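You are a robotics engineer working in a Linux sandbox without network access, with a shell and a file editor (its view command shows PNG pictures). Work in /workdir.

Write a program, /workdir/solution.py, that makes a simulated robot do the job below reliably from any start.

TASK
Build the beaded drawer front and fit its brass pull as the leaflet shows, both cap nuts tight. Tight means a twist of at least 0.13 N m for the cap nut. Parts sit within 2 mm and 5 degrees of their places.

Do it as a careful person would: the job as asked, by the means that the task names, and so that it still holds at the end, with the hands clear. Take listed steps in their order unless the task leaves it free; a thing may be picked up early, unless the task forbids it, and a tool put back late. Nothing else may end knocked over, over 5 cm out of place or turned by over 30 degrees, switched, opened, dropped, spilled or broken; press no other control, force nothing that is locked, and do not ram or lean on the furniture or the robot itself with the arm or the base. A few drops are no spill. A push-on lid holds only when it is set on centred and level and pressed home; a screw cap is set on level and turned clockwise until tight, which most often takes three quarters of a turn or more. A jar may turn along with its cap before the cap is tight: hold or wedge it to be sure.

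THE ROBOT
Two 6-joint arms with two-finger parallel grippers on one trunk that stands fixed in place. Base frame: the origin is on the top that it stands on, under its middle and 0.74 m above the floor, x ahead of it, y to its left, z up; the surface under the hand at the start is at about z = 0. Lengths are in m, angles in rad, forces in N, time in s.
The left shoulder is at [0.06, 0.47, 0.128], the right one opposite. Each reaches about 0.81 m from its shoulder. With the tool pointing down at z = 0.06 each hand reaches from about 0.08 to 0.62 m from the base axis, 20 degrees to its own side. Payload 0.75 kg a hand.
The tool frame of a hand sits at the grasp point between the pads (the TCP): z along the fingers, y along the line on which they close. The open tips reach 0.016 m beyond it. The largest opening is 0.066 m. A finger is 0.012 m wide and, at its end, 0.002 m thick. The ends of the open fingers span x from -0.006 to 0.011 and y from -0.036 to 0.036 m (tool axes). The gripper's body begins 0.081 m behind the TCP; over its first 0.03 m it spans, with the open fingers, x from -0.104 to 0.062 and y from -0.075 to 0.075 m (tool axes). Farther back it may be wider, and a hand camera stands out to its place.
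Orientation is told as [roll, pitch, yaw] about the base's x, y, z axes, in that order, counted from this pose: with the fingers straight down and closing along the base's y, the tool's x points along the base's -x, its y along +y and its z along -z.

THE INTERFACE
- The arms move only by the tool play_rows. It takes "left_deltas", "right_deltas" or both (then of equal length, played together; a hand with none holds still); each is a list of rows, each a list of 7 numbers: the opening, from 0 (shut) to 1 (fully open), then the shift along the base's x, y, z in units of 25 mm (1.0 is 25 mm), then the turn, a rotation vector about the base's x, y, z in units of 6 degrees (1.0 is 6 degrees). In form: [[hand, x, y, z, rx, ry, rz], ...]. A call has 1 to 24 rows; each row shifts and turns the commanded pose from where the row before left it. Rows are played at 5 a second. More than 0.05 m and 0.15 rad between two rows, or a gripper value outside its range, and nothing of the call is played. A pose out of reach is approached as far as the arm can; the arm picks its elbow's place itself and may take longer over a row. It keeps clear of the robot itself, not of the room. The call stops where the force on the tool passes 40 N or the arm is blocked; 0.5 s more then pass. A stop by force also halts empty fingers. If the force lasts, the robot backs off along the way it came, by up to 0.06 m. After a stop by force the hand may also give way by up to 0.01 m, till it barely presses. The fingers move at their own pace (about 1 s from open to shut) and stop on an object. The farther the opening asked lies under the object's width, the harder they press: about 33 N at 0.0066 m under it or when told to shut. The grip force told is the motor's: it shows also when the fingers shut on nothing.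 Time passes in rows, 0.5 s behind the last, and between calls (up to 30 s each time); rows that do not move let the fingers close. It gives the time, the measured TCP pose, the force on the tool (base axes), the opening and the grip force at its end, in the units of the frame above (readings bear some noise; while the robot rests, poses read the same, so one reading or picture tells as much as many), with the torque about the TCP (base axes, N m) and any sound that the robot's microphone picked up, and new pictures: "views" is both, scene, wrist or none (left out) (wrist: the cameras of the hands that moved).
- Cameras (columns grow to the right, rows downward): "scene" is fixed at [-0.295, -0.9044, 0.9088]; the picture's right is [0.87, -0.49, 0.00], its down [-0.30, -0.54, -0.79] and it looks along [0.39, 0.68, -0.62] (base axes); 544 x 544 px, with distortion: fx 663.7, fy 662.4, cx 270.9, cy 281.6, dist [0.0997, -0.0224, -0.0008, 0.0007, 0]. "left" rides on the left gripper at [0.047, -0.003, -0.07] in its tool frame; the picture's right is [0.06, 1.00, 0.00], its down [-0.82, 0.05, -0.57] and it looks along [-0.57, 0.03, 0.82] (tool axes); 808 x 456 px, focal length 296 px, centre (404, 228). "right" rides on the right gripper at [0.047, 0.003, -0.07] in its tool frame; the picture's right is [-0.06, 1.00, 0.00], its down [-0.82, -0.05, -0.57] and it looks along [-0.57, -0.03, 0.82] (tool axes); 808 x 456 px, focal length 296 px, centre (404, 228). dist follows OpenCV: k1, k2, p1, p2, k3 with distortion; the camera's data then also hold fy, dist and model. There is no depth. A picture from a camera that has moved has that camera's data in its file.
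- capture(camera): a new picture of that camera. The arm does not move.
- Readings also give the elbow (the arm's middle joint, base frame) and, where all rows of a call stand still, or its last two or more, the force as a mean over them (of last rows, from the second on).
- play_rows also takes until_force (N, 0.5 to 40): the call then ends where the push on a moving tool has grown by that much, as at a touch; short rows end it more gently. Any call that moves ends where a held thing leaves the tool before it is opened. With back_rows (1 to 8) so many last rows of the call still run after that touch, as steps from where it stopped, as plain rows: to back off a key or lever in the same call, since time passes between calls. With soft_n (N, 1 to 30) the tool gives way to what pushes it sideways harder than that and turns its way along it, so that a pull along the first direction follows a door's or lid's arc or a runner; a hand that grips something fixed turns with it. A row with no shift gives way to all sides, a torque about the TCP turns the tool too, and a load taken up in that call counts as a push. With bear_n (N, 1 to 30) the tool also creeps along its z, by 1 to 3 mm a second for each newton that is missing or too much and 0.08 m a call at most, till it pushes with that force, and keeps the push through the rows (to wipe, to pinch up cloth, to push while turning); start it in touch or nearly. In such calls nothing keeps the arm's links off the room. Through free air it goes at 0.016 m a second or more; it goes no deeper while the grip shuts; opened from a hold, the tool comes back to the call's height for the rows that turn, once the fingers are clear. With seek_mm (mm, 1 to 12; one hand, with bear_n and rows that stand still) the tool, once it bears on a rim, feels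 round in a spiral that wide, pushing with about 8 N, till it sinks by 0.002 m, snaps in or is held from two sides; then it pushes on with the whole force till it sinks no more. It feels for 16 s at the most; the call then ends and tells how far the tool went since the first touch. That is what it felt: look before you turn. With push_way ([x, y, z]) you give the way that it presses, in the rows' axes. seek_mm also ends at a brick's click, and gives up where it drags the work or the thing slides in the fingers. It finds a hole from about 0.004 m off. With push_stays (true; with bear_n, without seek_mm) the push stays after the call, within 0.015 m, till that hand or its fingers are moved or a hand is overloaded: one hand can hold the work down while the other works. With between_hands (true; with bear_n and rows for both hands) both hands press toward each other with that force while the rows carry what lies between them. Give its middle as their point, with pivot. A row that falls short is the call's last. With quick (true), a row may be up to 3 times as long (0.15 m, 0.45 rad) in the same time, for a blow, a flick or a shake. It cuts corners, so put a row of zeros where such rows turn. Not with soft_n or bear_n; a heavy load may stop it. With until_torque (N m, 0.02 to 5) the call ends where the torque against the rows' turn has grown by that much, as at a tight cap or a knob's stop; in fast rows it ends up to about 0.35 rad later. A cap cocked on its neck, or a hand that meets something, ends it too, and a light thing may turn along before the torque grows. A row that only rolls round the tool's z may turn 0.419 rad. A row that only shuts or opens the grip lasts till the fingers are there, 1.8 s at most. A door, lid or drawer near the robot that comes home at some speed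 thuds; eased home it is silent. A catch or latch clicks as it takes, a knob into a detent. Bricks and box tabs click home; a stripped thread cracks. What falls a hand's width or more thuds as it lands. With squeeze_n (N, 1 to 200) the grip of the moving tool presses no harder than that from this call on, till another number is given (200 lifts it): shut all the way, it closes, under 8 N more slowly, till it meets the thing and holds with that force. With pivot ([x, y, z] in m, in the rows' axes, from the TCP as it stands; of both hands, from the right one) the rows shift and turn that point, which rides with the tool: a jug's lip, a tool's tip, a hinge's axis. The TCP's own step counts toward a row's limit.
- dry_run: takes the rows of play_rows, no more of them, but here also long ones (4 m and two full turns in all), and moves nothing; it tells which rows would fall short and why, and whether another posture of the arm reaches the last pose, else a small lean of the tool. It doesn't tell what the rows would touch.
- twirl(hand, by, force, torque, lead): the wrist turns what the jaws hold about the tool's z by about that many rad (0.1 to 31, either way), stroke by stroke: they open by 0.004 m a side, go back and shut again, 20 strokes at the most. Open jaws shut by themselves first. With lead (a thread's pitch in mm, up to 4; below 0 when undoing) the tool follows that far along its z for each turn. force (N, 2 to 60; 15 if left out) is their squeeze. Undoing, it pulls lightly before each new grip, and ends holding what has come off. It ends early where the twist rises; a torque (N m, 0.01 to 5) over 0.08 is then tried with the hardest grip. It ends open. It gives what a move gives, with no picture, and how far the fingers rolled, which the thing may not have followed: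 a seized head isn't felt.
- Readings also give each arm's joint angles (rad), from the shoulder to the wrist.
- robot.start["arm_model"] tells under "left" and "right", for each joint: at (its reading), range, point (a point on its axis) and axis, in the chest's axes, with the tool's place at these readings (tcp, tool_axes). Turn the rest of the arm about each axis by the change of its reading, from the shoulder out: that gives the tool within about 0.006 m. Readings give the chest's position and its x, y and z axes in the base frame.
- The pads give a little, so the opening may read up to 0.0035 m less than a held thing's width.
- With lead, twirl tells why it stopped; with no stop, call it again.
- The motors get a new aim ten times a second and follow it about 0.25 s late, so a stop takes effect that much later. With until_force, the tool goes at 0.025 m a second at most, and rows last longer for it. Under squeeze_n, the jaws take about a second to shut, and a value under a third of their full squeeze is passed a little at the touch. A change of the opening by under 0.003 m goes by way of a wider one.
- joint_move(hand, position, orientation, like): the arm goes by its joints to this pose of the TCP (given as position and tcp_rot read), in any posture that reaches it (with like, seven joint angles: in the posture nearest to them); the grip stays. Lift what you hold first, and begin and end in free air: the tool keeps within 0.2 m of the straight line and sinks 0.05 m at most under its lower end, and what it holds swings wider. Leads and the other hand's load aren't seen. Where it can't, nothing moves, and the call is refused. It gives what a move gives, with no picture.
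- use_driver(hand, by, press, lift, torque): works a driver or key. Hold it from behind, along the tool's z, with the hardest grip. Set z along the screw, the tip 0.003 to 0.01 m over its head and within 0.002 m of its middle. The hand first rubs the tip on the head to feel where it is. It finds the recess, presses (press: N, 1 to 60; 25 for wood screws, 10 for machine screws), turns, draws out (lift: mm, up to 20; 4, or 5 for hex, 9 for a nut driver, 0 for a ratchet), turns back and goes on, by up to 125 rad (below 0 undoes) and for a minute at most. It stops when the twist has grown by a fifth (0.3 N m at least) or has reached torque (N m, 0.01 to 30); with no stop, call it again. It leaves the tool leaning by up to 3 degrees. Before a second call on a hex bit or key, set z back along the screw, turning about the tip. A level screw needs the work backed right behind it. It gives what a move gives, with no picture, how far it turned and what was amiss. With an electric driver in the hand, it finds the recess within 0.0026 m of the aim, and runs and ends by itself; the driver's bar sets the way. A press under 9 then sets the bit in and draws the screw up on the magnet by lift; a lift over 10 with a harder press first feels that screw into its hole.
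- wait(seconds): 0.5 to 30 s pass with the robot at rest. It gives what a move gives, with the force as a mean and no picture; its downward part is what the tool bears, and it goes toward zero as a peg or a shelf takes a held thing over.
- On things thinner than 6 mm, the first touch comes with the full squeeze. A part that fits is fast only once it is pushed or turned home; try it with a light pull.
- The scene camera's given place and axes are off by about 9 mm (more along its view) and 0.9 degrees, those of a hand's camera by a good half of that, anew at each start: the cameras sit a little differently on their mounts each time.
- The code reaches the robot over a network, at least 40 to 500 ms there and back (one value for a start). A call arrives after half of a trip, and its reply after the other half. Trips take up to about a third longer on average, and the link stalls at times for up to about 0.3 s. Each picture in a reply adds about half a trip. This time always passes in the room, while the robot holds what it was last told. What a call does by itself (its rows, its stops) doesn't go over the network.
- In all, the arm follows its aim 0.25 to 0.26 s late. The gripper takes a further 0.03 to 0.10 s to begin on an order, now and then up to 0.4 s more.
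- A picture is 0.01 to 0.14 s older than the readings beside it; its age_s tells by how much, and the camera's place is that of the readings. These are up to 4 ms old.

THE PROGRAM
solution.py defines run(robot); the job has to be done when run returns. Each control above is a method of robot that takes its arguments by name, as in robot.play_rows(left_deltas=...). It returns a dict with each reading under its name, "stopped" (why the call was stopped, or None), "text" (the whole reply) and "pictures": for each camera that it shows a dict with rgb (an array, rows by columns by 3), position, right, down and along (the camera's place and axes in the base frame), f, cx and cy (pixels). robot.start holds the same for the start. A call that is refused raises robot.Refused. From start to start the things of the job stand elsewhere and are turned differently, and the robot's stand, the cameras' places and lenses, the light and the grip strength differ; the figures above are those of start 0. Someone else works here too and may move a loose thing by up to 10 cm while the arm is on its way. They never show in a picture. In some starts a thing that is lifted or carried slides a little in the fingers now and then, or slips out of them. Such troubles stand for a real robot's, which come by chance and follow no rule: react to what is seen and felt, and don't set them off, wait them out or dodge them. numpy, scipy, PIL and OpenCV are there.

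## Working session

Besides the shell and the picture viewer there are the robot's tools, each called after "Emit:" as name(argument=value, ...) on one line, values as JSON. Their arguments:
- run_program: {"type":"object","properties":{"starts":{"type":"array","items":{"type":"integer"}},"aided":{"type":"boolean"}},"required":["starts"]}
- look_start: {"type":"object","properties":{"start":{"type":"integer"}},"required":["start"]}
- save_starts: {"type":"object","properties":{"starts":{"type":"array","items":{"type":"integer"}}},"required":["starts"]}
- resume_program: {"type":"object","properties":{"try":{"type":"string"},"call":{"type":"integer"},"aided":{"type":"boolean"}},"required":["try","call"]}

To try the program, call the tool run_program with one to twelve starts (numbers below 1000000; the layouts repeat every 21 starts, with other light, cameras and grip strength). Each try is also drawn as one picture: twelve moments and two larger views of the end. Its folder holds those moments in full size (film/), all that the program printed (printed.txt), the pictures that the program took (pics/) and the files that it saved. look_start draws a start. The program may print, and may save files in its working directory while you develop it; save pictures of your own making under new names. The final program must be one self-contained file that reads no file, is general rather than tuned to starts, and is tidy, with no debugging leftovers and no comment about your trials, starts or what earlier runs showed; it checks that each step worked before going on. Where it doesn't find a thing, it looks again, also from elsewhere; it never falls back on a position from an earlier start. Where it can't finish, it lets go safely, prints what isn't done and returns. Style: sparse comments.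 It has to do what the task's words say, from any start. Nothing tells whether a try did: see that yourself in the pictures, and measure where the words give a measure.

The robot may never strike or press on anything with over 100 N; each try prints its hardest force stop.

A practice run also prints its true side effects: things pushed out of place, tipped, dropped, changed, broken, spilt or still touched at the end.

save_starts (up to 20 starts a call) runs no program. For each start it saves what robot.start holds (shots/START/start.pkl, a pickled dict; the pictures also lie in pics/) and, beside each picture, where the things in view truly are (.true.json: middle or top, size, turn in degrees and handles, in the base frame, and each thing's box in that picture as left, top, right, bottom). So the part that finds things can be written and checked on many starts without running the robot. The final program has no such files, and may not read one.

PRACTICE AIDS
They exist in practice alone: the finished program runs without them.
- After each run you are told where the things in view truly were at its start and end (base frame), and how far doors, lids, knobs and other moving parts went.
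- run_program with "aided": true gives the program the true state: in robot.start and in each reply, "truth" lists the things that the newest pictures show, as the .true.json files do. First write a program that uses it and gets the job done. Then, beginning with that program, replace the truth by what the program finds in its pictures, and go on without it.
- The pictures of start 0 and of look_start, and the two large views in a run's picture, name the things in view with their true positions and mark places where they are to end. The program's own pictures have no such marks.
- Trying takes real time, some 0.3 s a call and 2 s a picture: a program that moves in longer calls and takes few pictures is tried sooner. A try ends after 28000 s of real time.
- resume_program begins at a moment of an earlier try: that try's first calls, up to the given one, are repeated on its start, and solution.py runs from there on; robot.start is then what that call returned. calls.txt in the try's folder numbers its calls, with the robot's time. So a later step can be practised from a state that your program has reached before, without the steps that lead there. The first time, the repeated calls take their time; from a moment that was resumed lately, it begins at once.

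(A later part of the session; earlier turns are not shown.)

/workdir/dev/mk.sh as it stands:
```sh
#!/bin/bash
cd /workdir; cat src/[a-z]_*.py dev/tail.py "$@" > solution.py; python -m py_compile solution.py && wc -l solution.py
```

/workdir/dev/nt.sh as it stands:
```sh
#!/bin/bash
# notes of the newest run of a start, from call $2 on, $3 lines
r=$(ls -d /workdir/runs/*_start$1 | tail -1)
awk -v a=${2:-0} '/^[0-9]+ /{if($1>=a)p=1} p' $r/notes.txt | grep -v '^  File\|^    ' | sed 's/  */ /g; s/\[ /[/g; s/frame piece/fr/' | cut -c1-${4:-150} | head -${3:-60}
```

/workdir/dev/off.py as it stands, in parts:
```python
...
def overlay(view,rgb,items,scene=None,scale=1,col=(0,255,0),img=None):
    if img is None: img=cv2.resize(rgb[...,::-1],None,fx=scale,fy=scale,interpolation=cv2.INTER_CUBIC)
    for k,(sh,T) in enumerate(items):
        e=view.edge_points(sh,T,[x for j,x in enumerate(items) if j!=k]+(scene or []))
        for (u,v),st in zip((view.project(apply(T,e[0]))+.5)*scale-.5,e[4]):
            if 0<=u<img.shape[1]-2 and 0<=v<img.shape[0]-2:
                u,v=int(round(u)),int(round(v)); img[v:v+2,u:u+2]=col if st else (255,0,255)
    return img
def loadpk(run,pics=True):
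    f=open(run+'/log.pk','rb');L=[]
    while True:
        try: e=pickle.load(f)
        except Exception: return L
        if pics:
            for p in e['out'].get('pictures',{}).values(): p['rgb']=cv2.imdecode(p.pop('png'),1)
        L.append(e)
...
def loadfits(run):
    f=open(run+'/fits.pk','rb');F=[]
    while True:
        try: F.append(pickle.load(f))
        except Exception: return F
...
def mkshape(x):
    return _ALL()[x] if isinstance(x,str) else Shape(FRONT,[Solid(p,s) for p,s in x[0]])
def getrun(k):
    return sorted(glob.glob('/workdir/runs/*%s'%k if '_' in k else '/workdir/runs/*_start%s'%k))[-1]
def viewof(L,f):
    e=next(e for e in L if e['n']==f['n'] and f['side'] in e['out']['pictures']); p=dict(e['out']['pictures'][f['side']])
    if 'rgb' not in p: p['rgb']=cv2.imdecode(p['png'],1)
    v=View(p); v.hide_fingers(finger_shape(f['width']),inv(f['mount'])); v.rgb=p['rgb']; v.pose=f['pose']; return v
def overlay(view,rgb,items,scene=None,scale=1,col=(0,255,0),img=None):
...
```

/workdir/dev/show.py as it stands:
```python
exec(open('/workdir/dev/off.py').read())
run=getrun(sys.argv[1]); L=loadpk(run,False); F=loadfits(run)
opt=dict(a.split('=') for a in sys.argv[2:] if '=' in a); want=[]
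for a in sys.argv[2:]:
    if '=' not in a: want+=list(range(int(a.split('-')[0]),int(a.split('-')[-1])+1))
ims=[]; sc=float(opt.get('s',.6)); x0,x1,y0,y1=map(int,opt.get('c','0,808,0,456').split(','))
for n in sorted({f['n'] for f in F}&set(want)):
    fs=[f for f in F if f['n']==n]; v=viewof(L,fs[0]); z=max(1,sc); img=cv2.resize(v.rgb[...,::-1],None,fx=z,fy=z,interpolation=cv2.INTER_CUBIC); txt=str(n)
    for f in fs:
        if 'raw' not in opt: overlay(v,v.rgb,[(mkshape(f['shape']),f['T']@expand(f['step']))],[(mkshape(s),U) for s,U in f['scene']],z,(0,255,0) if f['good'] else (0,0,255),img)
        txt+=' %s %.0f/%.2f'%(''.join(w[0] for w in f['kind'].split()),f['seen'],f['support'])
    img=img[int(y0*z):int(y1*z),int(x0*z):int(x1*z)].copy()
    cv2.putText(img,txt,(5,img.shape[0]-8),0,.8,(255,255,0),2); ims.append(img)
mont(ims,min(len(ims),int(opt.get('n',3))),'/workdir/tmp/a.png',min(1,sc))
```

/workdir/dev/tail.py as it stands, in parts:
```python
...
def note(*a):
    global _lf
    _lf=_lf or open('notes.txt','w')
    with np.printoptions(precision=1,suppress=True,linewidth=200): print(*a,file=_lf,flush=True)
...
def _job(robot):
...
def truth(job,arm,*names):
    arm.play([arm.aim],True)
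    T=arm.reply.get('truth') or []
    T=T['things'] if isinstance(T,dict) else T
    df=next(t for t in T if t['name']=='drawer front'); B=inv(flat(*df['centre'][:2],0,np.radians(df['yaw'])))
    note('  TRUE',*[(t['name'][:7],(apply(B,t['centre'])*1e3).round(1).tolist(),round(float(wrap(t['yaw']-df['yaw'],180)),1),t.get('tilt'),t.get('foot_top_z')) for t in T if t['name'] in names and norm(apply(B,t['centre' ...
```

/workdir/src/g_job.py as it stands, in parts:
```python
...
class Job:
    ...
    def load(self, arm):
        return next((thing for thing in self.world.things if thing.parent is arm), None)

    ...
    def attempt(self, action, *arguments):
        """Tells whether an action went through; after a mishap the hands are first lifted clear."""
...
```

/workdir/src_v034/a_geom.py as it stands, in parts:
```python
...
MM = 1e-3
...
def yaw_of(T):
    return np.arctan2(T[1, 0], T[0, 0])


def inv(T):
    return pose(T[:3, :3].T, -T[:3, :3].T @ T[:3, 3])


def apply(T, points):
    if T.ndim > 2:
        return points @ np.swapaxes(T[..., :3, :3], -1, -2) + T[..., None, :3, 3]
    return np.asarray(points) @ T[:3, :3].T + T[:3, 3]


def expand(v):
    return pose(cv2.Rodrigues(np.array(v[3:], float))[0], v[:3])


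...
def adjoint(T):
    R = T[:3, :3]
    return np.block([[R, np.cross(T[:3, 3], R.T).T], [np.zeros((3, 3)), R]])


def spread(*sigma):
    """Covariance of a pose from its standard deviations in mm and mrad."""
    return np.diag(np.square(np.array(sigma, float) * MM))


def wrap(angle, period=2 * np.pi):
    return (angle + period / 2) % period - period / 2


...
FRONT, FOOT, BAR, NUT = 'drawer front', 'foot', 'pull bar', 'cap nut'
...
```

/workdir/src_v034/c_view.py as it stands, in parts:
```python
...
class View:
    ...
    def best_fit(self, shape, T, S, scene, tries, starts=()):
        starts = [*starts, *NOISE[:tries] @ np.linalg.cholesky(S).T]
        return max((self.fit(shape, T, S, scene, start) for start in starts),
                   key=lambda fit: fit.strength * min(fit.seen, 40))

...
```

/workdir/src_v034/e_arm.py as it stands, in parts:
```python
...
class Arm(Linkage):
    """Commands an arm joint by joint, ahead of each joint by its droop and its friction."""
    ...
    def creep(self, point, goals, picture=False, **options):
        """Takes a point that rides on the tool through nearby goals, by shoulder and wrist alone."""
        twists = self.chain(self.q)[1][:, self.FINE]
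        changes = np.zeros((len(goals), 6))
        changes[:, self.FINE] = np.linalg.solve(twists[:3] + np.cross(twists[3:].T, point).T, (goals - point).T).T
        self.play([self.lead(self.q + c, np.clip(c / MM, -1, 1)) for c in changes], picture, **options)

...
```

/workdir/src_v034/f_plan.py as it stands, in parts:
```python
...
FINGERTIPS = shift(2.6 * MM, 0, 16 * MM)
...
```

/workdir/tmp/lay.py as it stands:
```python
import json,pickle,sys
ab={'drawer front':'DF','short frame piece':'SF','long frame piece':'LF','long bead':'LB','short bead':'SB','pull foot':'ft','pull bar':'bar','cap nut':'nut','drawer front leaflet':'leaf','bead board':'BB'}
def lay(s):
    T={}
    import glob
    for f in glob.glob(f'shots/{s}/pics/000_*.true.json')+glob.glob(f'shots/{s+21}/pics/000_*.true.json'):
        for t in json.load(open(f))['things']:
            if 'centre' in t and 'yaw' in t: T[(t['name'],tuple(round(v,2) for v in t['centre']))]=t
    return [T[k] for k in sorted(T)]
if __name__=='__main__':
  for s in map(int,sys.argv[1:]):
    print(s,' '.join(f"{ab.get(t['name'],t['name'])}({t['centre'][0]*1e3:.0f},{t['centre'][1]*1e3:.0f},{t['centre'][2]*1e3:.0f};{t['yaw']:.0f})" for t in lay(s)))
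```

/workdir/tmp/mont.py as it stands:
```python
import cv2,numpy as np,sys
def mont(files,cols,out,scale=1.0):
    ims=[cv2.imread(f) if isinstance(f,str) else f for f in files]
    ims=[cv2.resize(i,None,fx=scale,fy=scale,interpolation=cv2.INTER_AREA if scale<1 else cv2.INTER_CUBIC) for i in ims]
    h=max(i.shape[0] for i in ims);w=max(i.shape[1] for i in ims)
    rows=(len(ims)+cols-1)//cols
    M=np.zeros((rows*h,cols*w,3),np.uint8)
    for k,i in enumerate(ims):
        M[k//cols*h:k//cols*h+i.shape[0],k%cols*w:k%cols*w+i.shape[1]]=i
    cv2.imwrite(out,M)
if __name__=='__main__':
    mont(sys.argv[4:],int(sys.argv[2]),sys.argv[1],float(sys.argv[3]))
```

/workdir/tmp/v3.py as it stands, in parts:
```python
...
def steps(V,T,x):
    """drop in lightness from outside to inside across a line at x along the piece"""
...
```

View /workdir/tmp/a.png

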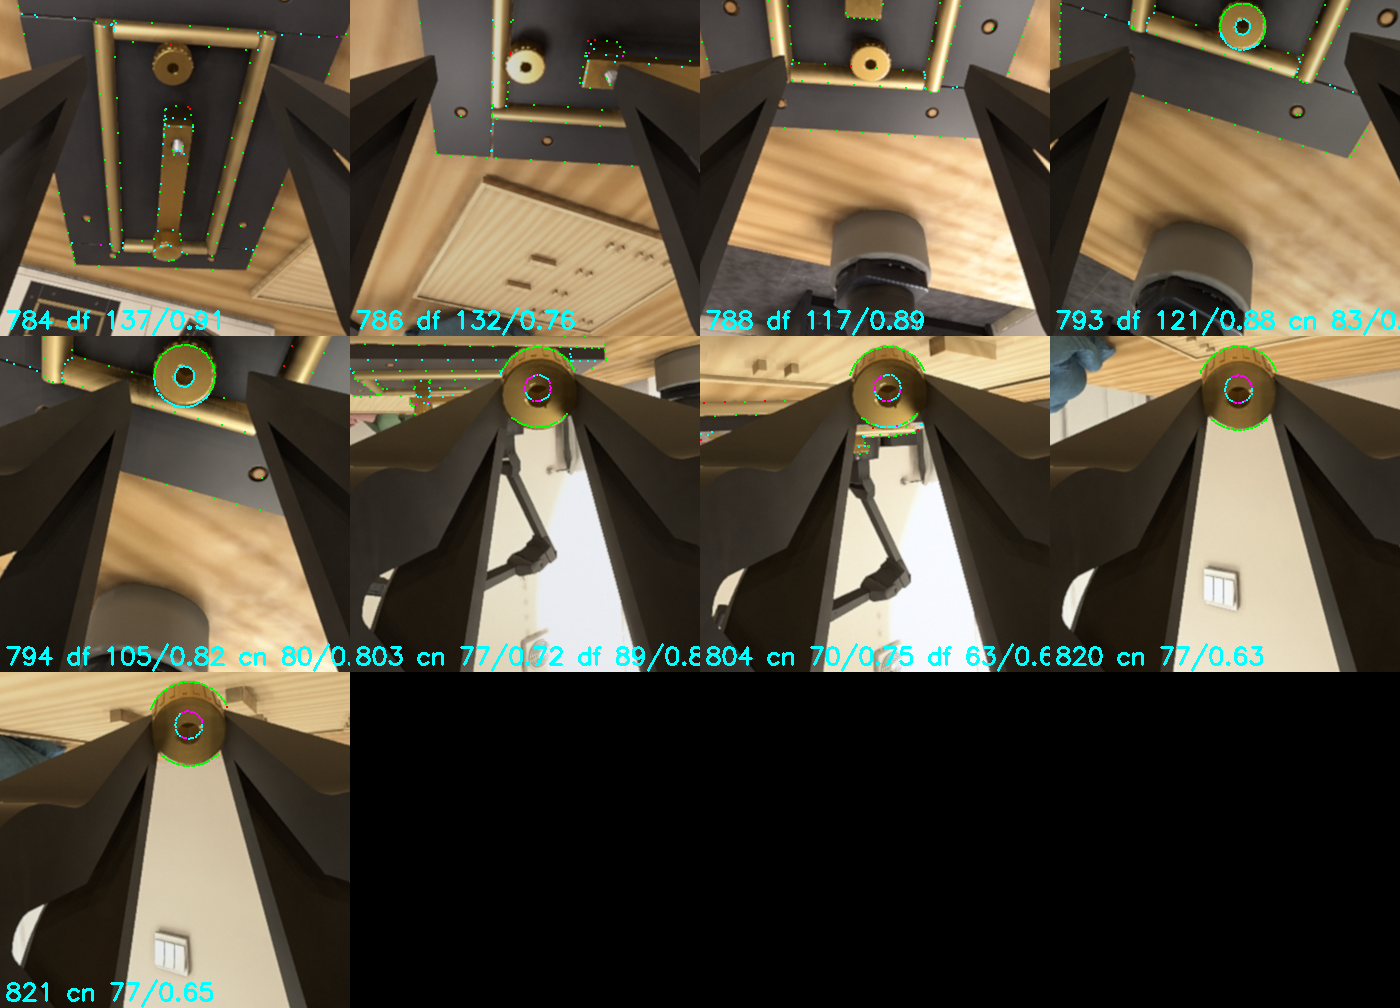

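```bash
cd /workdir && export OMP_NUM_THREADS=1; python dev/show.py 267 803 820 837 838 946-949 961-965 s=4 n=4 c=365,475,115,225; python - <<'E'
exec(open('/workdir/dev/off.py').read())
F=loadfits(getrun('267'))
for f in F:
    if f['n']>=793 and f['kind']==NUT and f['n'] in(793,794,803,804,820,821,837,838,946,947,948,961,962,963,964,978,979,980):
        T=f['mount']@f['T']@expand(f['step']); print(f['n'],'%.2f'%f['support'],'step',f['step']*1e3,'sd',np.sqrt(np.diag(f['S']))*1e3,'in tool',T[:3,3]*1e3,'axis',T[:3,2]*100)
E
```

```text
793 0.98 step [  1.3  -1.1  -0.2 -25.4 -49.8 -28.4] sd [ 3.9  3.8  2.7 45.  76.6 81.9] in tool [-13.6   3.   79. ] axis [ 46.8   1.8 -88.3]
794 0.87 step [  0.3  -0.3   0.4  -1.2  -1.  -12.4] sd [ 0.4  0.3  1.1 15.6 24.9 45.3] in tool [-4.3 -1.1 42.7] axis [ 42.7   0.  -90.4]
803 0.72 step [-1.7 -0.3  4.  10.7  1.   0.6] sd [ 2.3  0.3  2.2 17.4 34.3 10.1] in tool [ 2.7 -0.3 18.3] axis [ 42.2  -1.  -90.7]
804 0.75 step [-0.1 -0.1  0.3  2.3  1.5  0.8] sd [ 0.7  0.2  0.8 14.7 33.9 10.1] in tool [ 2.8 -0.3 18. ] axis [ 42.1  -1.2 -90.7]
820 0.63 step [ 0.3  0.2  2.9 -3.3  0.6  0.4] sd [ 2.1  0.2  2.1 14.6 38.4 10.2] in tool [ 3.8 -0.1 15.2] axis [ 42.   -0.9 -90.7]
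821 0.65 step [-0.   0.1  0.2 -2.2 -1.3  0.6] sd [ 0.7  0.2  0.8 14.6 38.2 10.1] in tool [ 3.9 -0.1 15. ] axis [ 42.2  -0.7 -90.7]
837 0.67 step [ 0.5 -0.1  0.6  0.7 -0.4  0.3] sd [ 2.1  0.2  2.1 14.6 42.1 10.1] in tool [ 3.7 -0.2 14.2] axis [ 42.2  -0.8 -90.7]
838 0.73 step [-0.2  0.1 -0.4 -1.3 -5.   1.2] sd [ 0.7  0.2  0.8 14.8 42.1 10.1] in tool [ 3.7 -0.1 14.7] axis [ 42.6  -0.6 -90.5]
946 0.88 step [-0.3  0.  -1.7  0.5 42.5 -0.9] sd [ 0.8  0.2  0.8 15.9 45.6  9.6] in tool [ 2.9 -0.1 18.5] axis [ 37.7  -1.1 -92.6]
961 0.98 step [ 0.   0.  -0.3 -1.8  3.2 -0.5] sd [ 0.7  0.2  0.8 15.7 39.6  9.4] in tool [ 4.  -0.  19.8] axis [ 37.9  -0.9 -92.5]
978 0.89 step [  0.9   0.   -3.1  -0.6 -15.1  -0.2] sd [ 2.1  0.2  2.1 15.7 40.7  9.3] in tool [ 2.1 -0.  22.3] axis [ 39.3  -0.8 -91.9]
979 0.84 step [  0.2   0.1  -0.3  -0.6 -15.3  -0. ] sd [ 0.7  0.2  0.8 15.7 39.8  9.3] in tool [ 1.8  0.  22.5] axis [ 40.7  -0.8 -91.3]
```

View /workdir/tmp/a.png

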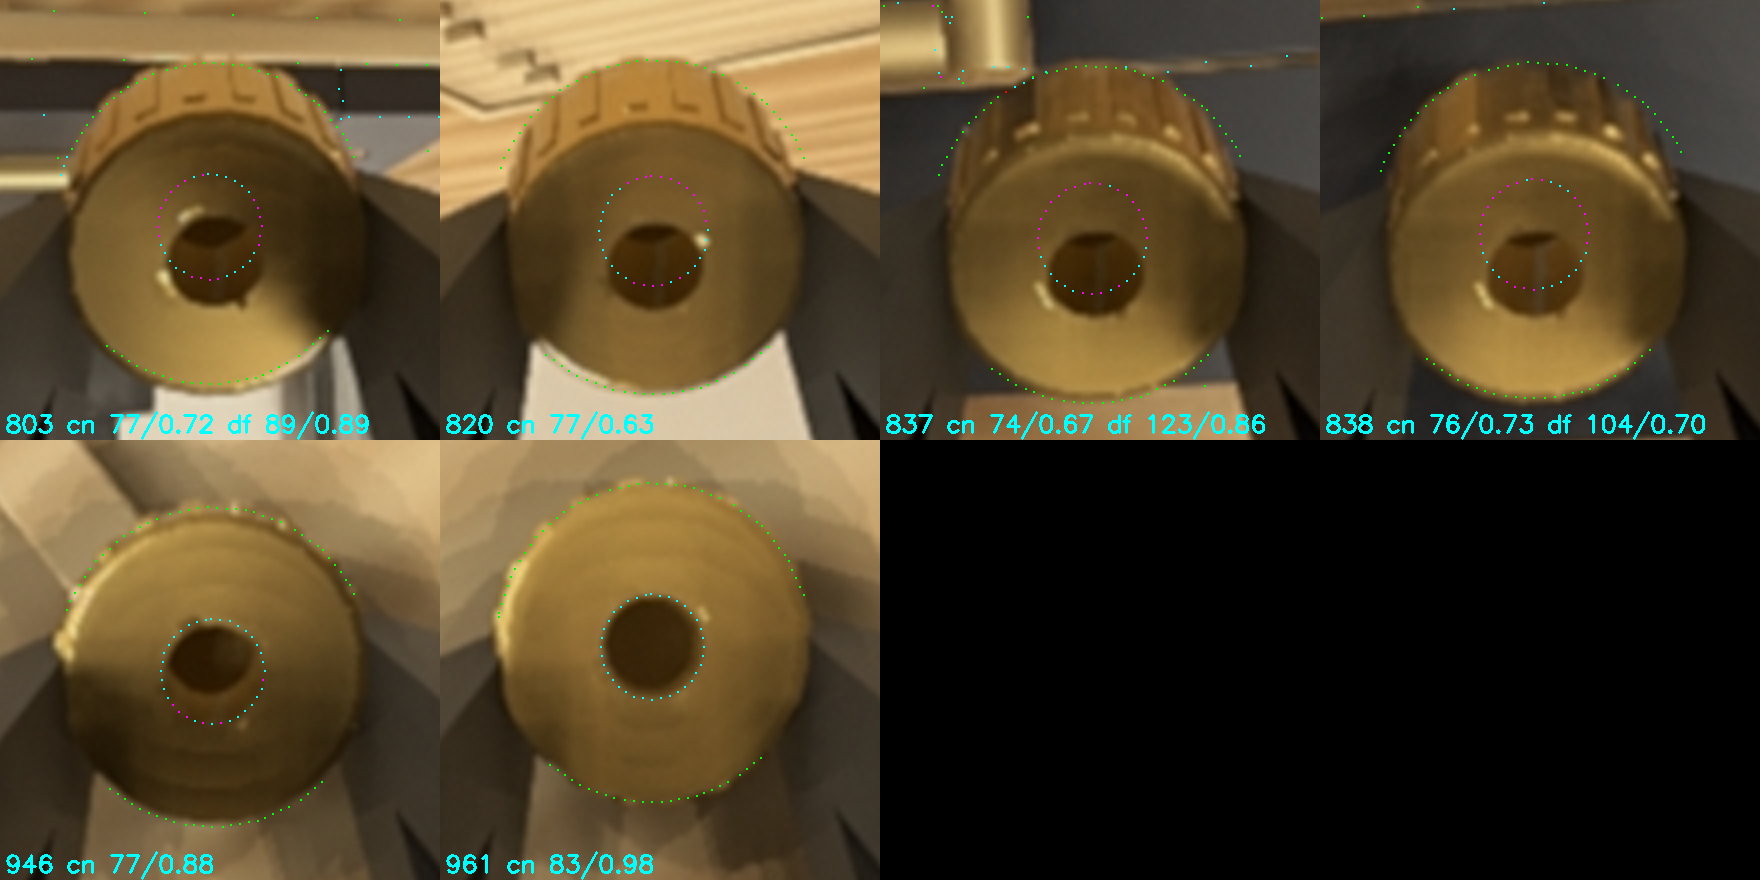

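```bash
cd /workdir && export OMP_NUM_THREADS=1; python - <<'E'
exec(open('/workdir/dev/off.py').read())
run=getrun('267'); F=loadfits(run); L=loadpk(run,False)
f0=next(f for f in F if f['n']==803 and f['kind']==NUT)
loc=f0['mount']@f0['T']; sh=mkshape(f0['shape'])
A=adjoint(inv(loc)@FINGERTIPS)
for n in (803,820,837,946,961):
  f=next(f for f in F if f['n']==n and f['kind']==NUT); v=viewof(L,f)
  for sw,tries in((20,3),(150,6),(250,8),(250,16)):
    S=f0['S']+A@spread(.5,.05,.5,3,sw,2)@A.T
    T=inv(f['mount'])@loc
    fit=v.best_fit(sh,T,S,[(mkshape(s),U) for s,U in f['scene']],tries)
    U=f['mount']@T@expand(fit.step); print(n,sw,tries,'%.2f %.2f'%(fit.support,fit.strength),'in tool',U[:3,3]*1e3,'tilt %.0f'%np.degrees(np.arcsin(U[0,2])),'tips',(inv(U)@FINGERTIPS)[:3,3]*1e3)
E
dev/nt.sh 267 29 62 120
```

```text
803 20 3 0.73 0.61 in tool [ 2.7 -0.3 18.2] tilt 25 tips [1.  0.3 2. ]
803 150 6 0.76 0.66 in tool [ 0.7 -0.1 15.8] tilt 38 tips [-1.6  0.1  1. ]
803 250 8 0.84 0.72 in tool [ 4.6 -0.2 20.5] tilt 3 tips [2.3 0.2 4.4]
803 250 16 0.84 0.72 in tool [ 4.6 -0.2 20.5] tilt 3 tips [2.3 0.2 4.4]
820 20 3 0.75 0.61 in tool [ 3.4  0.1 15.9] tilt 26 tips [ 0.7 -0.1 -0.4]
820 150 6 0.78 0.71 in tool [ 5.3  0.1 16.9] tilt 16 tips [ 2.9 -0.1  0.1]
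820 250 8 0.92 0.81 in tool [ 5.4 -0.1 21.4] tilt -1 tips [2.8 0.1 5.4]
820 250 16 0.92 0.81 in tool [ 5.4 -0.1 21.4] tilt -1 tips [2.8 0.1 5.4]
837 20 3 0.65 0.58 in tool [ 2.6 -0.1 16.9] tilt 25 tips [0.4 0.1 0.8]
837 150 6 0.79 0.71 in tool [ 5.3 -0.1 16.5] tilt 15 tips [ 2.7  0.1 -0.2]
837 250 8 0.90 0.82 in tool [ 4.7 -0.1 22.3] tilt -4 tips [1.6 0.1 6.4]
837 250 16 0.90 0.82 in tool [ 4.7 -0.1 22.3] tilt -4 tips [1.6 0.1 6.4]
946 20 3 0.91 0.79 in tool [ 1.5 -0.1 20.2] tilt 24 tips [0.7 0.1 4.3]
946 150 6 0.88 0.79 in tool [ 2.4 -0.1 20.3] tilt 20 tips [1.4 0.1 4.1]
946 250 8 0.93 0.82 in tool [ 0.2  0.  18.9] tilt 32 tips [-0.5 -0.   3.8]
946 250 16 0.93 0.82 in tool [ 0.2  0.  18.9] tilt 32 tips [-0.5 -0.   3.8]
961 20 3 0.98 0.77 in tool [ 3.1 -0.1 20.2] tilt 25 tips [2.3 0.1 3.6]
961 150 6 0.98 0.77 in tool [ 2.6 -0.1 19.8] tilt 28 tips [1.8 0.1 3.3]
961 250 8 0.98 0.80 in tool [ 2.2 -0.1 18.5] tilt 32 tips [1.  0.1 2.4]
961 250 16 0.98 0.81 in tool [ 2.2 -0.1 18.5] tilt 32 tips [1.  0.1 2.3]
29 GUARD dry_run every row is in reach
29 pick short fr left cost 0.2 [301.4 450.6 5.2] tilt 0 x 0 
 grasp [-0.1 0. -0.3 -1.1 -1. -0.2]
37 put True [409.9 173.2 12.2] w 38.7
 look 0.99 0.92 [1. -0. 3.9]
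 look 0.99 0.77 [0.9 0. 3.8]
 look 0.99 0.79 [0.8 0. 3.8]
 hover [-0.7 -0.3 0.5 -0. 4.8 -2.5] sd [0.2 0.2 0.4 6.9 2.9 1.8]
 first [0.7 1. 0.8 3.1 0.9 -1.4]
 push [1.2 1.3 14.8 -0.9 -0.3 0.5] 2
 push [1.4 1.2 14.8 -3.9 -1.4 1.4] 1
 push [4.4 1.8 14.8 -3.5 -14.3 7.5] 0
 look 0.99 0.74 [0.9 0. 3.8]
 look 0.99 0.77 [0.9 0. 3.7]
 hover [-0.1 -1. 0.3 -2.9 1.1 0.8] sd [0.2 0.2 0.4 6.3 2.9 1.8]
 first [1.9 0.8 1.7 6.4 -7.7 -0.7]
 push [1.1 1.4 15. 6.3 -4.7 -0.8] 2
 push [2.6 -0.1 15. -4.5 -12. 5.8] 1
 push [4.1 1.5 14.7 1.8 -19.8 8.1] 0
 look 0.99 0.72 [0.9 0. 3.6]
 look 1.00 0.36 [1. 0. 3.5]
 hover [-0.4 0.5 -0.2 1.1 -0.8 1.8] sd [0.3 0.4 0.4 6.3 2.9 2. ]
 first [1.1 0.7 0.9 2.2 -5.7 1.9]
 push [1.6 0.7 15. 1.2 -9.8 1.8] 2
 push [1.7 -0.1 14.8 -5.8 -10.1 2.4] 1
 push [2.9 1.2 14.8 -1.7 -17. 2.7] 0
 look 0.99 0.80 [1. 0. 3.5]
 look 0.99 0.79 [1. 0. 3.4]
 hover [-0.3 0.1 -0.1 2.6 2.2 -4.2] sd [0.3 0.3 0.4 6.2 2.8 1.9]
 first [0.5 -0.6 1.1 -2.4 0.1 -2.5]
 push [1.6 0.3 15.1 2.7 -2.8 -4.1] 2
 push [1.8 0.2 15.1 0.7 -2.9 -2.3] 1
 push [4.5 1.2 15. 3. -13.8 -0.1] 0
75 TROUBLE the short fr does not go in 
83 t 248 cpu 56 -----
83 put True [409.8 173.1 12.1] w 38.7
 look 0.99 0.91 [1. 0. 3.5]
 look 0.99 0.79 [1.1 0. 3.4]
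 look 1.00 0.80 [1.1 0. 3.3]
 hover [-0.5 -0.5 -1. -3.8 1.4 0.4] sd [0.2 0.2 0.4 6. 2.7 1.8]
 first [0. -0.7 1.5 -3.6 -2.5 2.4]
 push [1.3 0.7 15.6 1.5 -9.5 1.9] 2
 push [1. -0.1 15.7 -7.6 -9.8 3.1] 1
 push [3.5 1.4 15.4 -3.3 -21.7 5.5] 0
 look 0.99 0.75 [1.2 0. 3.2]
 look 0.99 0.82 [1.2 0. 3.2]
 hover [-1.3 -0.2 0.7 -2.3 2.9 1.7] sd [0.2 0.2 0.3 6.1 2.8 1.7]
 first [1.2 0.3 1.5 -1.1 -6.1 2.9]
 push [1.7 0.6 15.6 -1.1 -4.1 1.9] 2
 push [3.2 -0.6 15.8 -8.1 -5.3 4.1] 1
 push [5.6 1.1 15.7 1. -11.1 0.2] 0
 look 0.98 0.75 [1.1 -0. 3.3]
 look 0.97 0.80 [1.2 0. 3.2]
 hover [0.6 -1.1 -0.2 -1.6 -3.5 -1.4] sd [0.3 0.3 0.4 6.2 2.8 1.8]
 first [0.7 0.1 1.4 4.4 -3.4 -2.7]
 push [1. 0.5 15.4 7.4 -3.3 -4.3] 2
 push [2.7 1. 15.5 3.5 -8.4 -0.8] 1
 push [4.4 2.1 15.4 3.7 -15.4 1.3] 0
 look 0.98 0.76 [1.2 -0. 3.1]
 look 0.99 0.78 [1.2 0. 3. ]
 hover [0.7 1.1 1.2 6. -1.7 -4.2] sd [0.2 0.2 0.4 6.2 2.7 1.8]
 first [0.6 0.8 1.4 0.9 2.2 -2.9]
```

```bash
cd /workdir && export OMP_NUM_THREADS=1; python dev/show.py 267 38-41 300-318 s=1 n=2; python - <<'E'
exec(open('/workdir/dev/off.py').read())
F=loadfits(getrun('267'))
print([(f['n'],f['kind'][:2],round(f['support'],2)) for f in F if 29<f['n']<45 or 296<f['n']<330])
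E
```

```text
[(31, 'dr', np.float64(0.86)), (31, 'sh', np.float64(0.98)), (32, 'dr', np.float64(0.76)), (32, 'sh', np.float64(0.97)), (39, 'sh', np.float64(0.99)), (39, 'dr', np.float64(0.92)), (40, 'sh', np.float64(0.99)), (40, 'dr', np.float64(0.77)), (41, 'sh', np.float64(0.99)), (41, 'dr', np.float64(0.79)), (301, 'sh', np.float64(1.0)), (301, 'dr', np.float64(0.77)), (302, 'sh', np.float64(1.0)), (302, 'dr', np.float64(0.5)), (309, 'sh', np.float64(0.95)), (309, 'dr', np.float64(0.25)), (310, 'sh', np.float64(1.0)), (310, 'dr', np.float64(0.32)), (320, 'dr', np.float64(0.76)), (320, 'sh', np.float64(0.98)), (322, 'sh', np.float64(1.0)), (323, 'sh', np.float64(1.0)), (329, 'sh', np.float64(0.99)), (329, 'dr', np.float64(0.97))]
```

View /workdir/tmp/a.png

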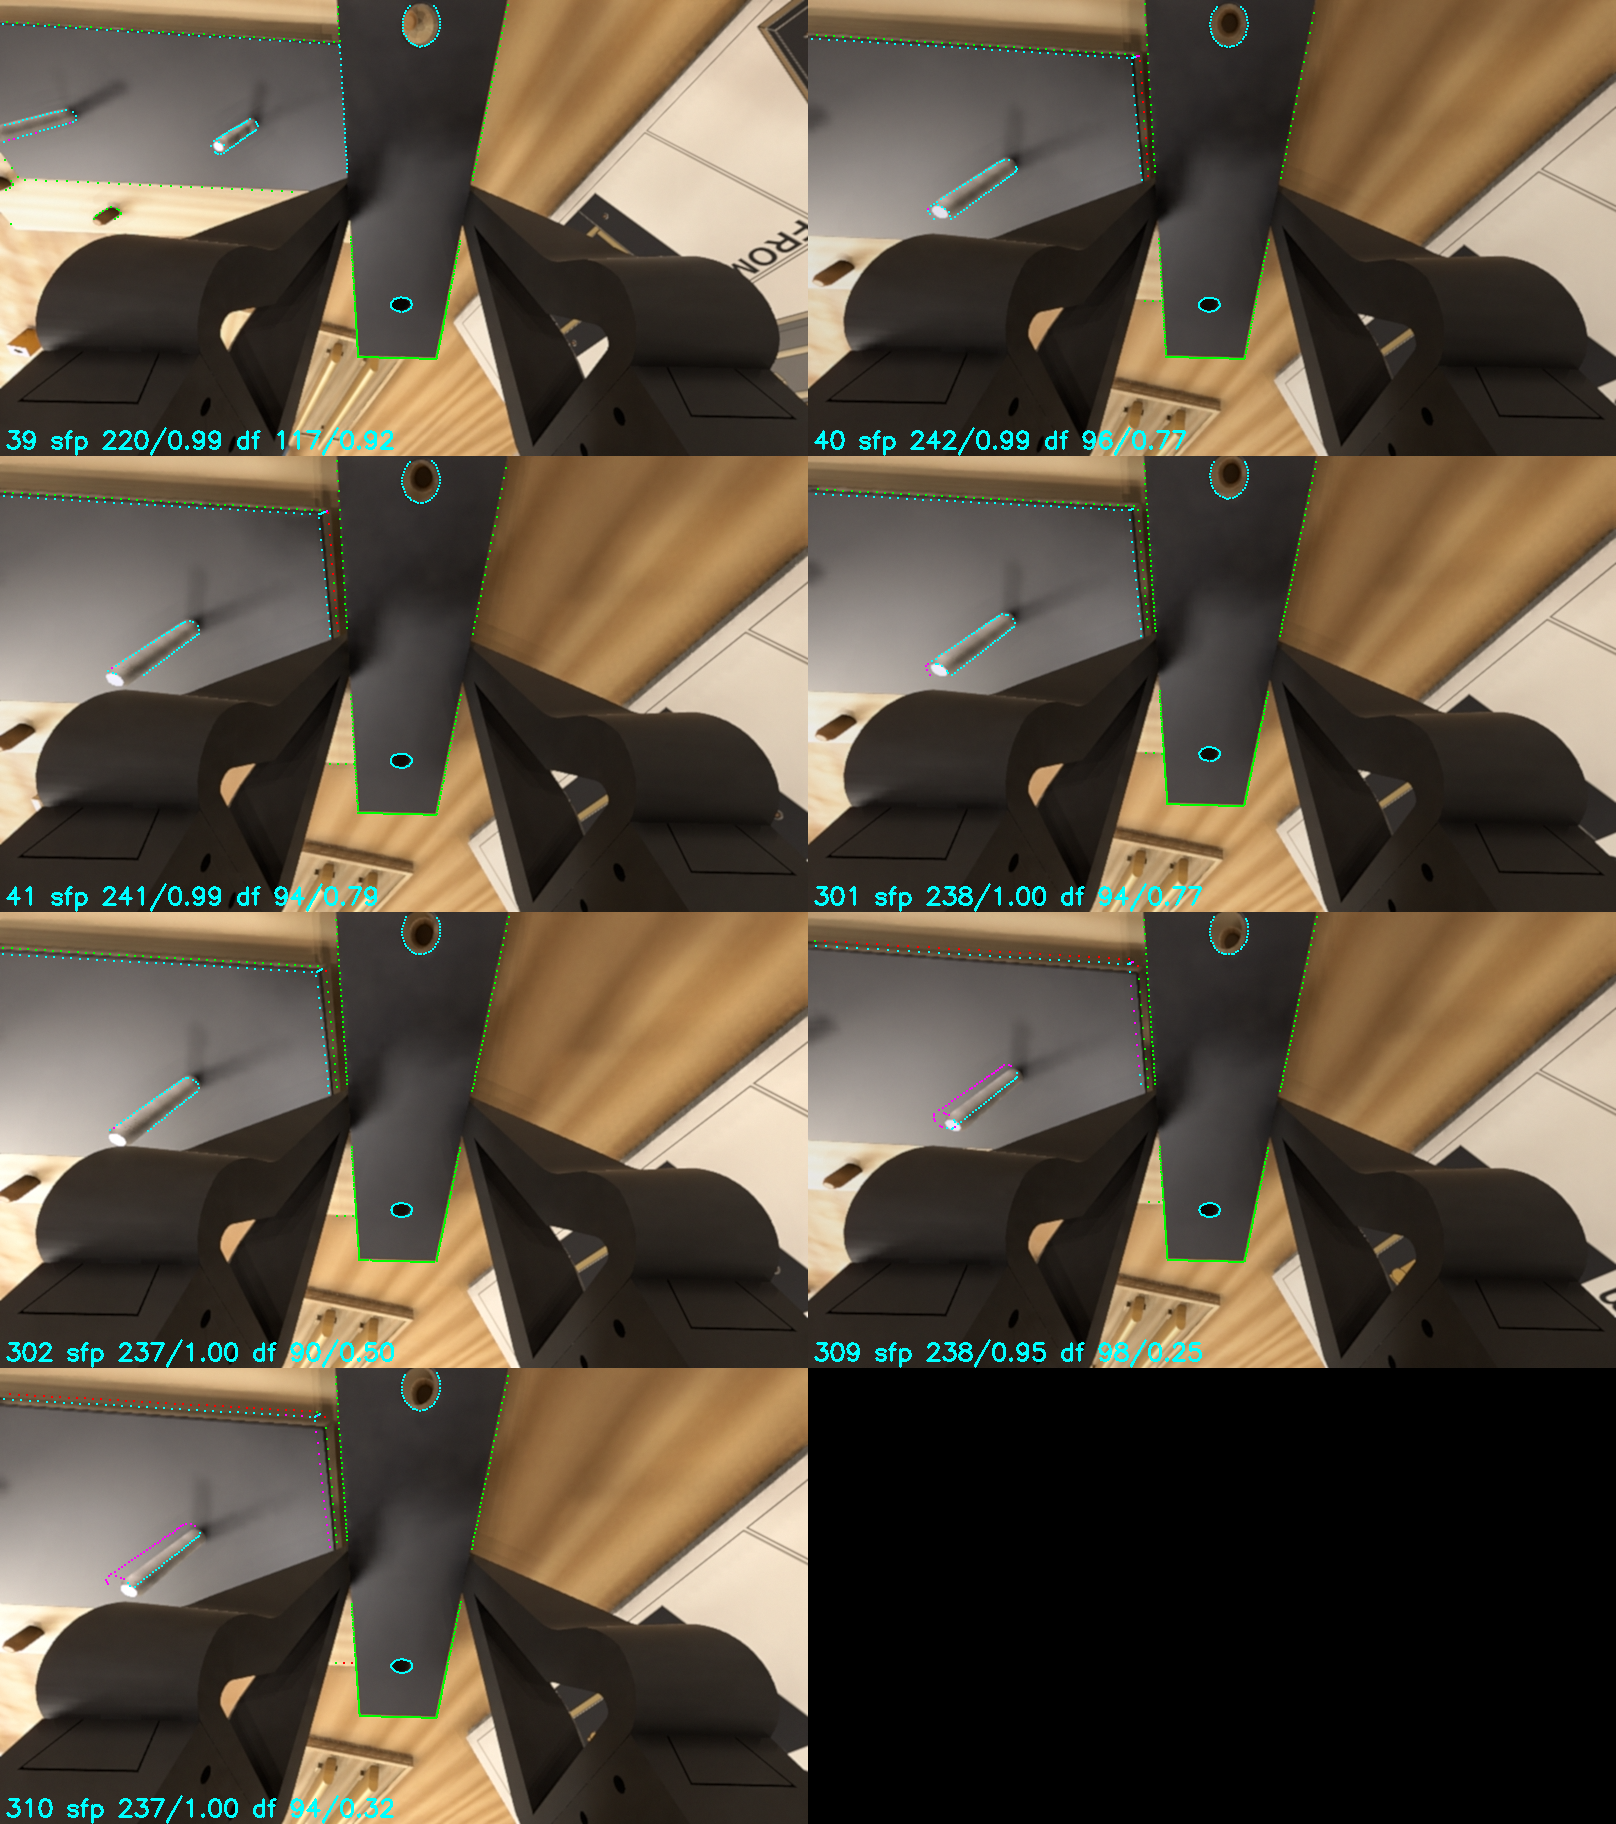

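```bash
cd /workdir && dev/nt.sh 267 275 45 120 | tail -22; cat > dev/r11.py <<'E'
# practice harness: true pose of the held part at each hover
def run(robot):
    job=_job(robot); creep=Arm.creep; k=[0]
    def c2(arm,*a,**kw):
        part=job.load(arm); B=inv(job.world.front.pose)@part.pose
        note('  BELIEF',apply(B,(0,0,part.shape.size[2]/2))*1e3,'%.2f'%np.degrees(wrap(yaw_of(B),np.pi)))
        truth(job,arm,part.kind); T=arm.reply['truth']; T=T['things'] if isinstance(T,dict) else T
        note([t for t in T if t['name'] in(part.kind,FRONT)])
        k[0]+=1
        if k[0]>5: raise KeyboardInterrupt
        return creep(arm,*a,**kw)
    Arm.creep=c2
    try: job.attempt(job.advance,*job.steps[0])
    except KeyboardInterrupt: pass
E
dev/mk.sh dev/r11.py; grep -E '^(2[6-9]|30) ' runs/034_start267/calls.txt; ls runs/034_start267/ck | sort -n | head -3
```

```text
 push [3. 0.2 14.6 -2.6 -7.2 1.6] 2
 push [3.4 -0.3 14.6 -7.7 -6.3 1.3] 1
 push [3.5 1.6 14.4 -0.8 -4.2 -2.3] 0
 look 0.95 0.25 [2.1 0. 5. ]
 look 1.00 0.32 [2.1 0. 4.9]
 hover [0.2 -1.3 -0.5 -5.9 1.6 2.8] sd [0.4 0.4 0.5 6.2 3. 2.2]
 first [0.2 0.5 0.8 1.1 3.7 0.2]
 push [0.5 0.8 14.7 3.1 2.7 -1.7] 2
 push [1.6 0.9 13.5 1.2 -1.3 -0.7] 1
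 push [0.6 0.5 9.2 -8. 1.4 0.7] 0
 push [0. 0.4 0.4 2.3 -3.3 1.5] 0
 placed True [-1.6 0.1 0.3 -5.6 -16.8 5.2] 0.7 1.9
320 t 778 cpu 79 -----
321 GUARD dry_run every row is in reach
321 pick short fr left cost 3.7 [231.2 446.4 5.7] tilt -30 x 0 
 grasp [0. -0. -0.2 -0.1 0.8 -0.1]
327 put True [162.4 92.6 11.9] w 38.9
 look 0.99 0.97 [-0.2 0.1 6.1]
 look 0.99 0.92 [-0.2 0.1 6. ]
 look 0.99 0.81 [-0.2 0.1 6. ]
 hover [-0.6 -0.7 -1.5 0.3 2.7 -0.6] sd [0.2 0.2 0.3 5.9 2.8 1.5]
 first [0.8 0.4 -1.2 3. -3.3 -2. ]
2202 solution.py
26 99.0 s play_rows
27 101.8 s play_rows
28 132.3 s dry_run
29 132.7 s dry_run
30 135.0 s play_rows
0_0.00.pk
27_101.80.pk
83_247.60.pk
```

Emit:
resume_program(try="034_start267", call=27, aided=true)

```text
start 267: the program ran to its end; ended at 145 s after 20 calls; force stops 0; side effects: none; picture: runs/035_start267/film.png
truly, at the start (base frame, m): drawer front middle [0.291, 0.133, 0.031], turned -162.0 degrees; short frame piece middle [0.237, 0.446, 0.013], turned -87.0 degrees; long frame piece middle [0.376, 0.454, 0.013], turned -87.0 degrees; long bead middle [0.466, -0.169, 0.017], turned -92.0 degrees; short bead middle [0.389, -0.106, 0.017], turned -92.0 degrees; pull foot middle [0.106, -0.091, 0.01], turned -121.0 degrees; short frame piece middle [0.307, 0.45, 0.013], turned -87.0 degrees; long frame piece middle [0.446, 0.458, 0.013], turned -87.0 degrees; long bead middle [0.426, -0.167, 0.017], turned -92.0 degrees; short bead middle [0.384, -0.226, 0.017], turned -92.0 degrees; pull foot middle [0.139, -0.161, 0.01], turned 178.0 degrees; pull bar middle [0.328, -0.163, 0.017], turned -92.0 degrees; cap nut middle [0.259, -0.188, 0.013], turned -92.0 degrees; cap nut middle [0.257, -0.248, 0.013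], turned -92.0 degrees; bead board middle [0.358, -0.164, 0.007], turned -92.0 degrees; drawer front leaflet middle [0.644, 0.211, 0.133], turned -96.0 degrees
truly, at the end (base frame, m): drawer front middle [0.291, 0.132, 0.031], turned -162.0 degrees; short frame piece middle [0.237, 0.446, 0.013], turned -87.0 degrees; long frame piece middle [0.376, 0.454, 0.013], turned -87.0 degrees; long bead middle [0.466, -0.169, 0.017], turned -92.0 degrees; short bead middle [0.389, -0.106, 0.017], turned -92.0 degrees; pull foot middle [0.106, -0.091, 0.01], turned -121.0 degrees; short frame piece middle [0.415, 0.172, 0.019], turned -72.0 degrees; long frame piece middle [0.446, 0.458, 0.013], turned -87.0 degrees; long bead middle [0.426, -0.167, 0.017], turned -92.0 degrees; short bead middle [0.384, -0.226, 0.017], turned -92.0 degrees; pull foot middle [0.139, -0.161, 0.01], turned 178.0 degrees; pull bar middle [0.328, -0.163, 0.017], turned -92.0 degrees; cap nut middle [0.259, -0.188, 0.013], turned -92.0 degrees; cap nut middle [0.257, -0.248, 0.013], turned -92.0 degrees; drawer front leaflet middle [0.644, 0.211, 0.133], turned -96.0 degrees; blue pyjama top middle [0.324, -0.4, 0.029]
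```

```bash
cd /workdir && cut -c1-420 runs/035_start267/notes.txt | head -40
```

```text
resume /workdir/runs/034_start267/ck/27_101.80.pk 101.8
drawer front [286 133]; long frame piece [371 455]; long frame piece [442 460]; long bead [ 462 -167]; short frame piece [231 446]; long bead [ 421 -166]; short frame piece [301 451]; pull bar [ 325 -163]; short bead [ 378 -224]; short bead [ 386 -106]; cap nut [ 256 -187]; cap nut [ 253 -247]; foot [ 137 -160]; foot [103 -91];
27 t 102 cpu 1 -----
28    GUARD dry_run every row is in reach
29    GUARD dry_run every row is in reach
29 pick short frame piece left cost 0.2 [301.4 450.6   5.2] tilt 0 x 0 
  grasp [-0.6  0.   0.1 -0.5 -2.4  0.1]
37   put True [409.9 173.2  12.1] w 38.8
  look 0.99 0.91 [ 1.  -0.   3.7]
  look 0.99 0.77 [0.9 0.  3.7]
  look 1.00 0.80 [0.9 0.  3.6]
  hover [-1.1 -0.7  0.2 -4.3  6.8  0.4] sd [0.2 0.2 0.3 6.9 2.9 1.8]
  BELIEF [129.3   0.5  36.2] -89.98
  TRUE ('short f', [-127.8, 1.6, 35.0], -90.0, 1, [0.027, 0.043])
[{'name': 'drawer front', 'centre': [0.291, 0.133, 0.031], 'size': [0.3, 0.18, 0.062], 'yaw': -162.0, 'tilt': 0, 'foot_top_z': [0.0, 0.062]}, {'name': 'short frame piece', 'centre': [0.237, 0.446, 0.013], 'size': [0.18, 0.04, 0.014], 'yaw': -87.0, 'tilt': 0, 'foot_top_z': [0.006, 0.02]}, {'name': 'short frame piece', 'centre': [0.413, 0.171, 0.035], 'size': [0.18, 0.04, 0.014], 'yaw': -72.0, 'tilt': 1, 'foot_top_z': 
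  first [-0.7  1.4 -2.2 -0.3  8.9  0.5]
  push  [-0.8  1.3  0.7  2.9 -0.1  0.7] 3
  placed True [ 0.3  0.4 -0.4  6.2 -3.6  3.7] 0.7 0.9
```

```bash
cd /workdir && export OMP_NUM_THREADS=1; python - <<'E'
exec(open('/workdir/dev/off.py').read())
run='/workdir/runs/034_start267'; F=loadfits(run); L=loadpk(run,False); ims=[]
for n in (39,40,41):
    f=next(f for f in F if f['n']==n and f['kind']==FRONT); v=viewof(L,f); print(n,f['step']*1e3,np.sqrt(np.diag(f['S']))*1e3,f['support'],f['strength'])
    if n==39: continue
    img=overlay(v,v.rgb,[(mkshape(f['shape']),f['T']@expand(f['step']))],[(mkshape(s),U) for s,U in f['scene']],3)
    raw=cv2.resize(v.rgb[...,::-1],None,fx=3,fy=3,interpolation=cv2.INTER_CUBIC)
    y=cv2.resize(np.uint8(np.clip(v.features[...,0]*120+60,0,255)),None,fx=3,fy=3,interpolation=cv2.INTER_CUBIC)
    if n==40: ims+=[img[:750,270:1100],cv2.cvtColor(y,cv2.COLOR_GRAY2BGR)[:750,270:1100]]
    for k,s in enumerate([(0,0),(1.5,2.1),(0,2.1),(1.5,0)]):
        fit=v.fit(mkshape(f['shape']),f['T'],f['S']*4,[(mkshape(s),U) for s,U in f['scene']],f['step']+np.r_[s,0,0,0,0]*MM); print('   ',s,fit.step*1e3,'%.2f %.2f'%(fit.support,fit.strength))
mont(ims,2,'/workdir/tmp/a.png',1)
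E
```

```text
39 [-1.  -0.4 -0.8 -0.8 -1.6  0.4] [0.9 1.  1.  3.  2.8 3.2] 0.919863597612958 0.8102750630844954
40 [-0.4 -0.7  0.1  0.6 -0.1  1. ] [0.5 0.5 0.5 2.6 2.  1.8] 0.7659352142110765 0.664387450466234
    (0, 0) [-2.  -0.9 -0.2  0.8  0.7  2.4] 0.84 0.74
    (1.5, 2.1) [-2.  -0.9 -0.5 -0.8  0.7  2. ] 0.85 0.75
    (0, 2.1) [-2.  -0.9 -0.5 -0.8  0.8  2.3] 0.85 0.75
    (1.5, 0) [-1.9 -0.9 -0.6 -1.5  0.9  1.9] 0.86 0.76
41 [-0.2  0.1 -0.2 -0.8 -0.   0.2] [0.3 0.3 0.3 2.1 1.9 1.6] 0.7936170212765957 0.6804240931249332
    (0, 0) [-0.3 -0.  -0.6 -3.2 -0.2  0.8] 0.79 0.68
    (1.5, 2.1) [-0.5  0.  -0.3 -1.1 -0.1  1. ] 0.75 0.64
    (0, 2.1) [-0.3 -0.  -0.6 -3.1 -0.3  0.8] 0.77 0.66
    (1.5, 0) [-0.3 -0.  -0.6 -3.1 -0.3  0.8] 0.78 0.67
```

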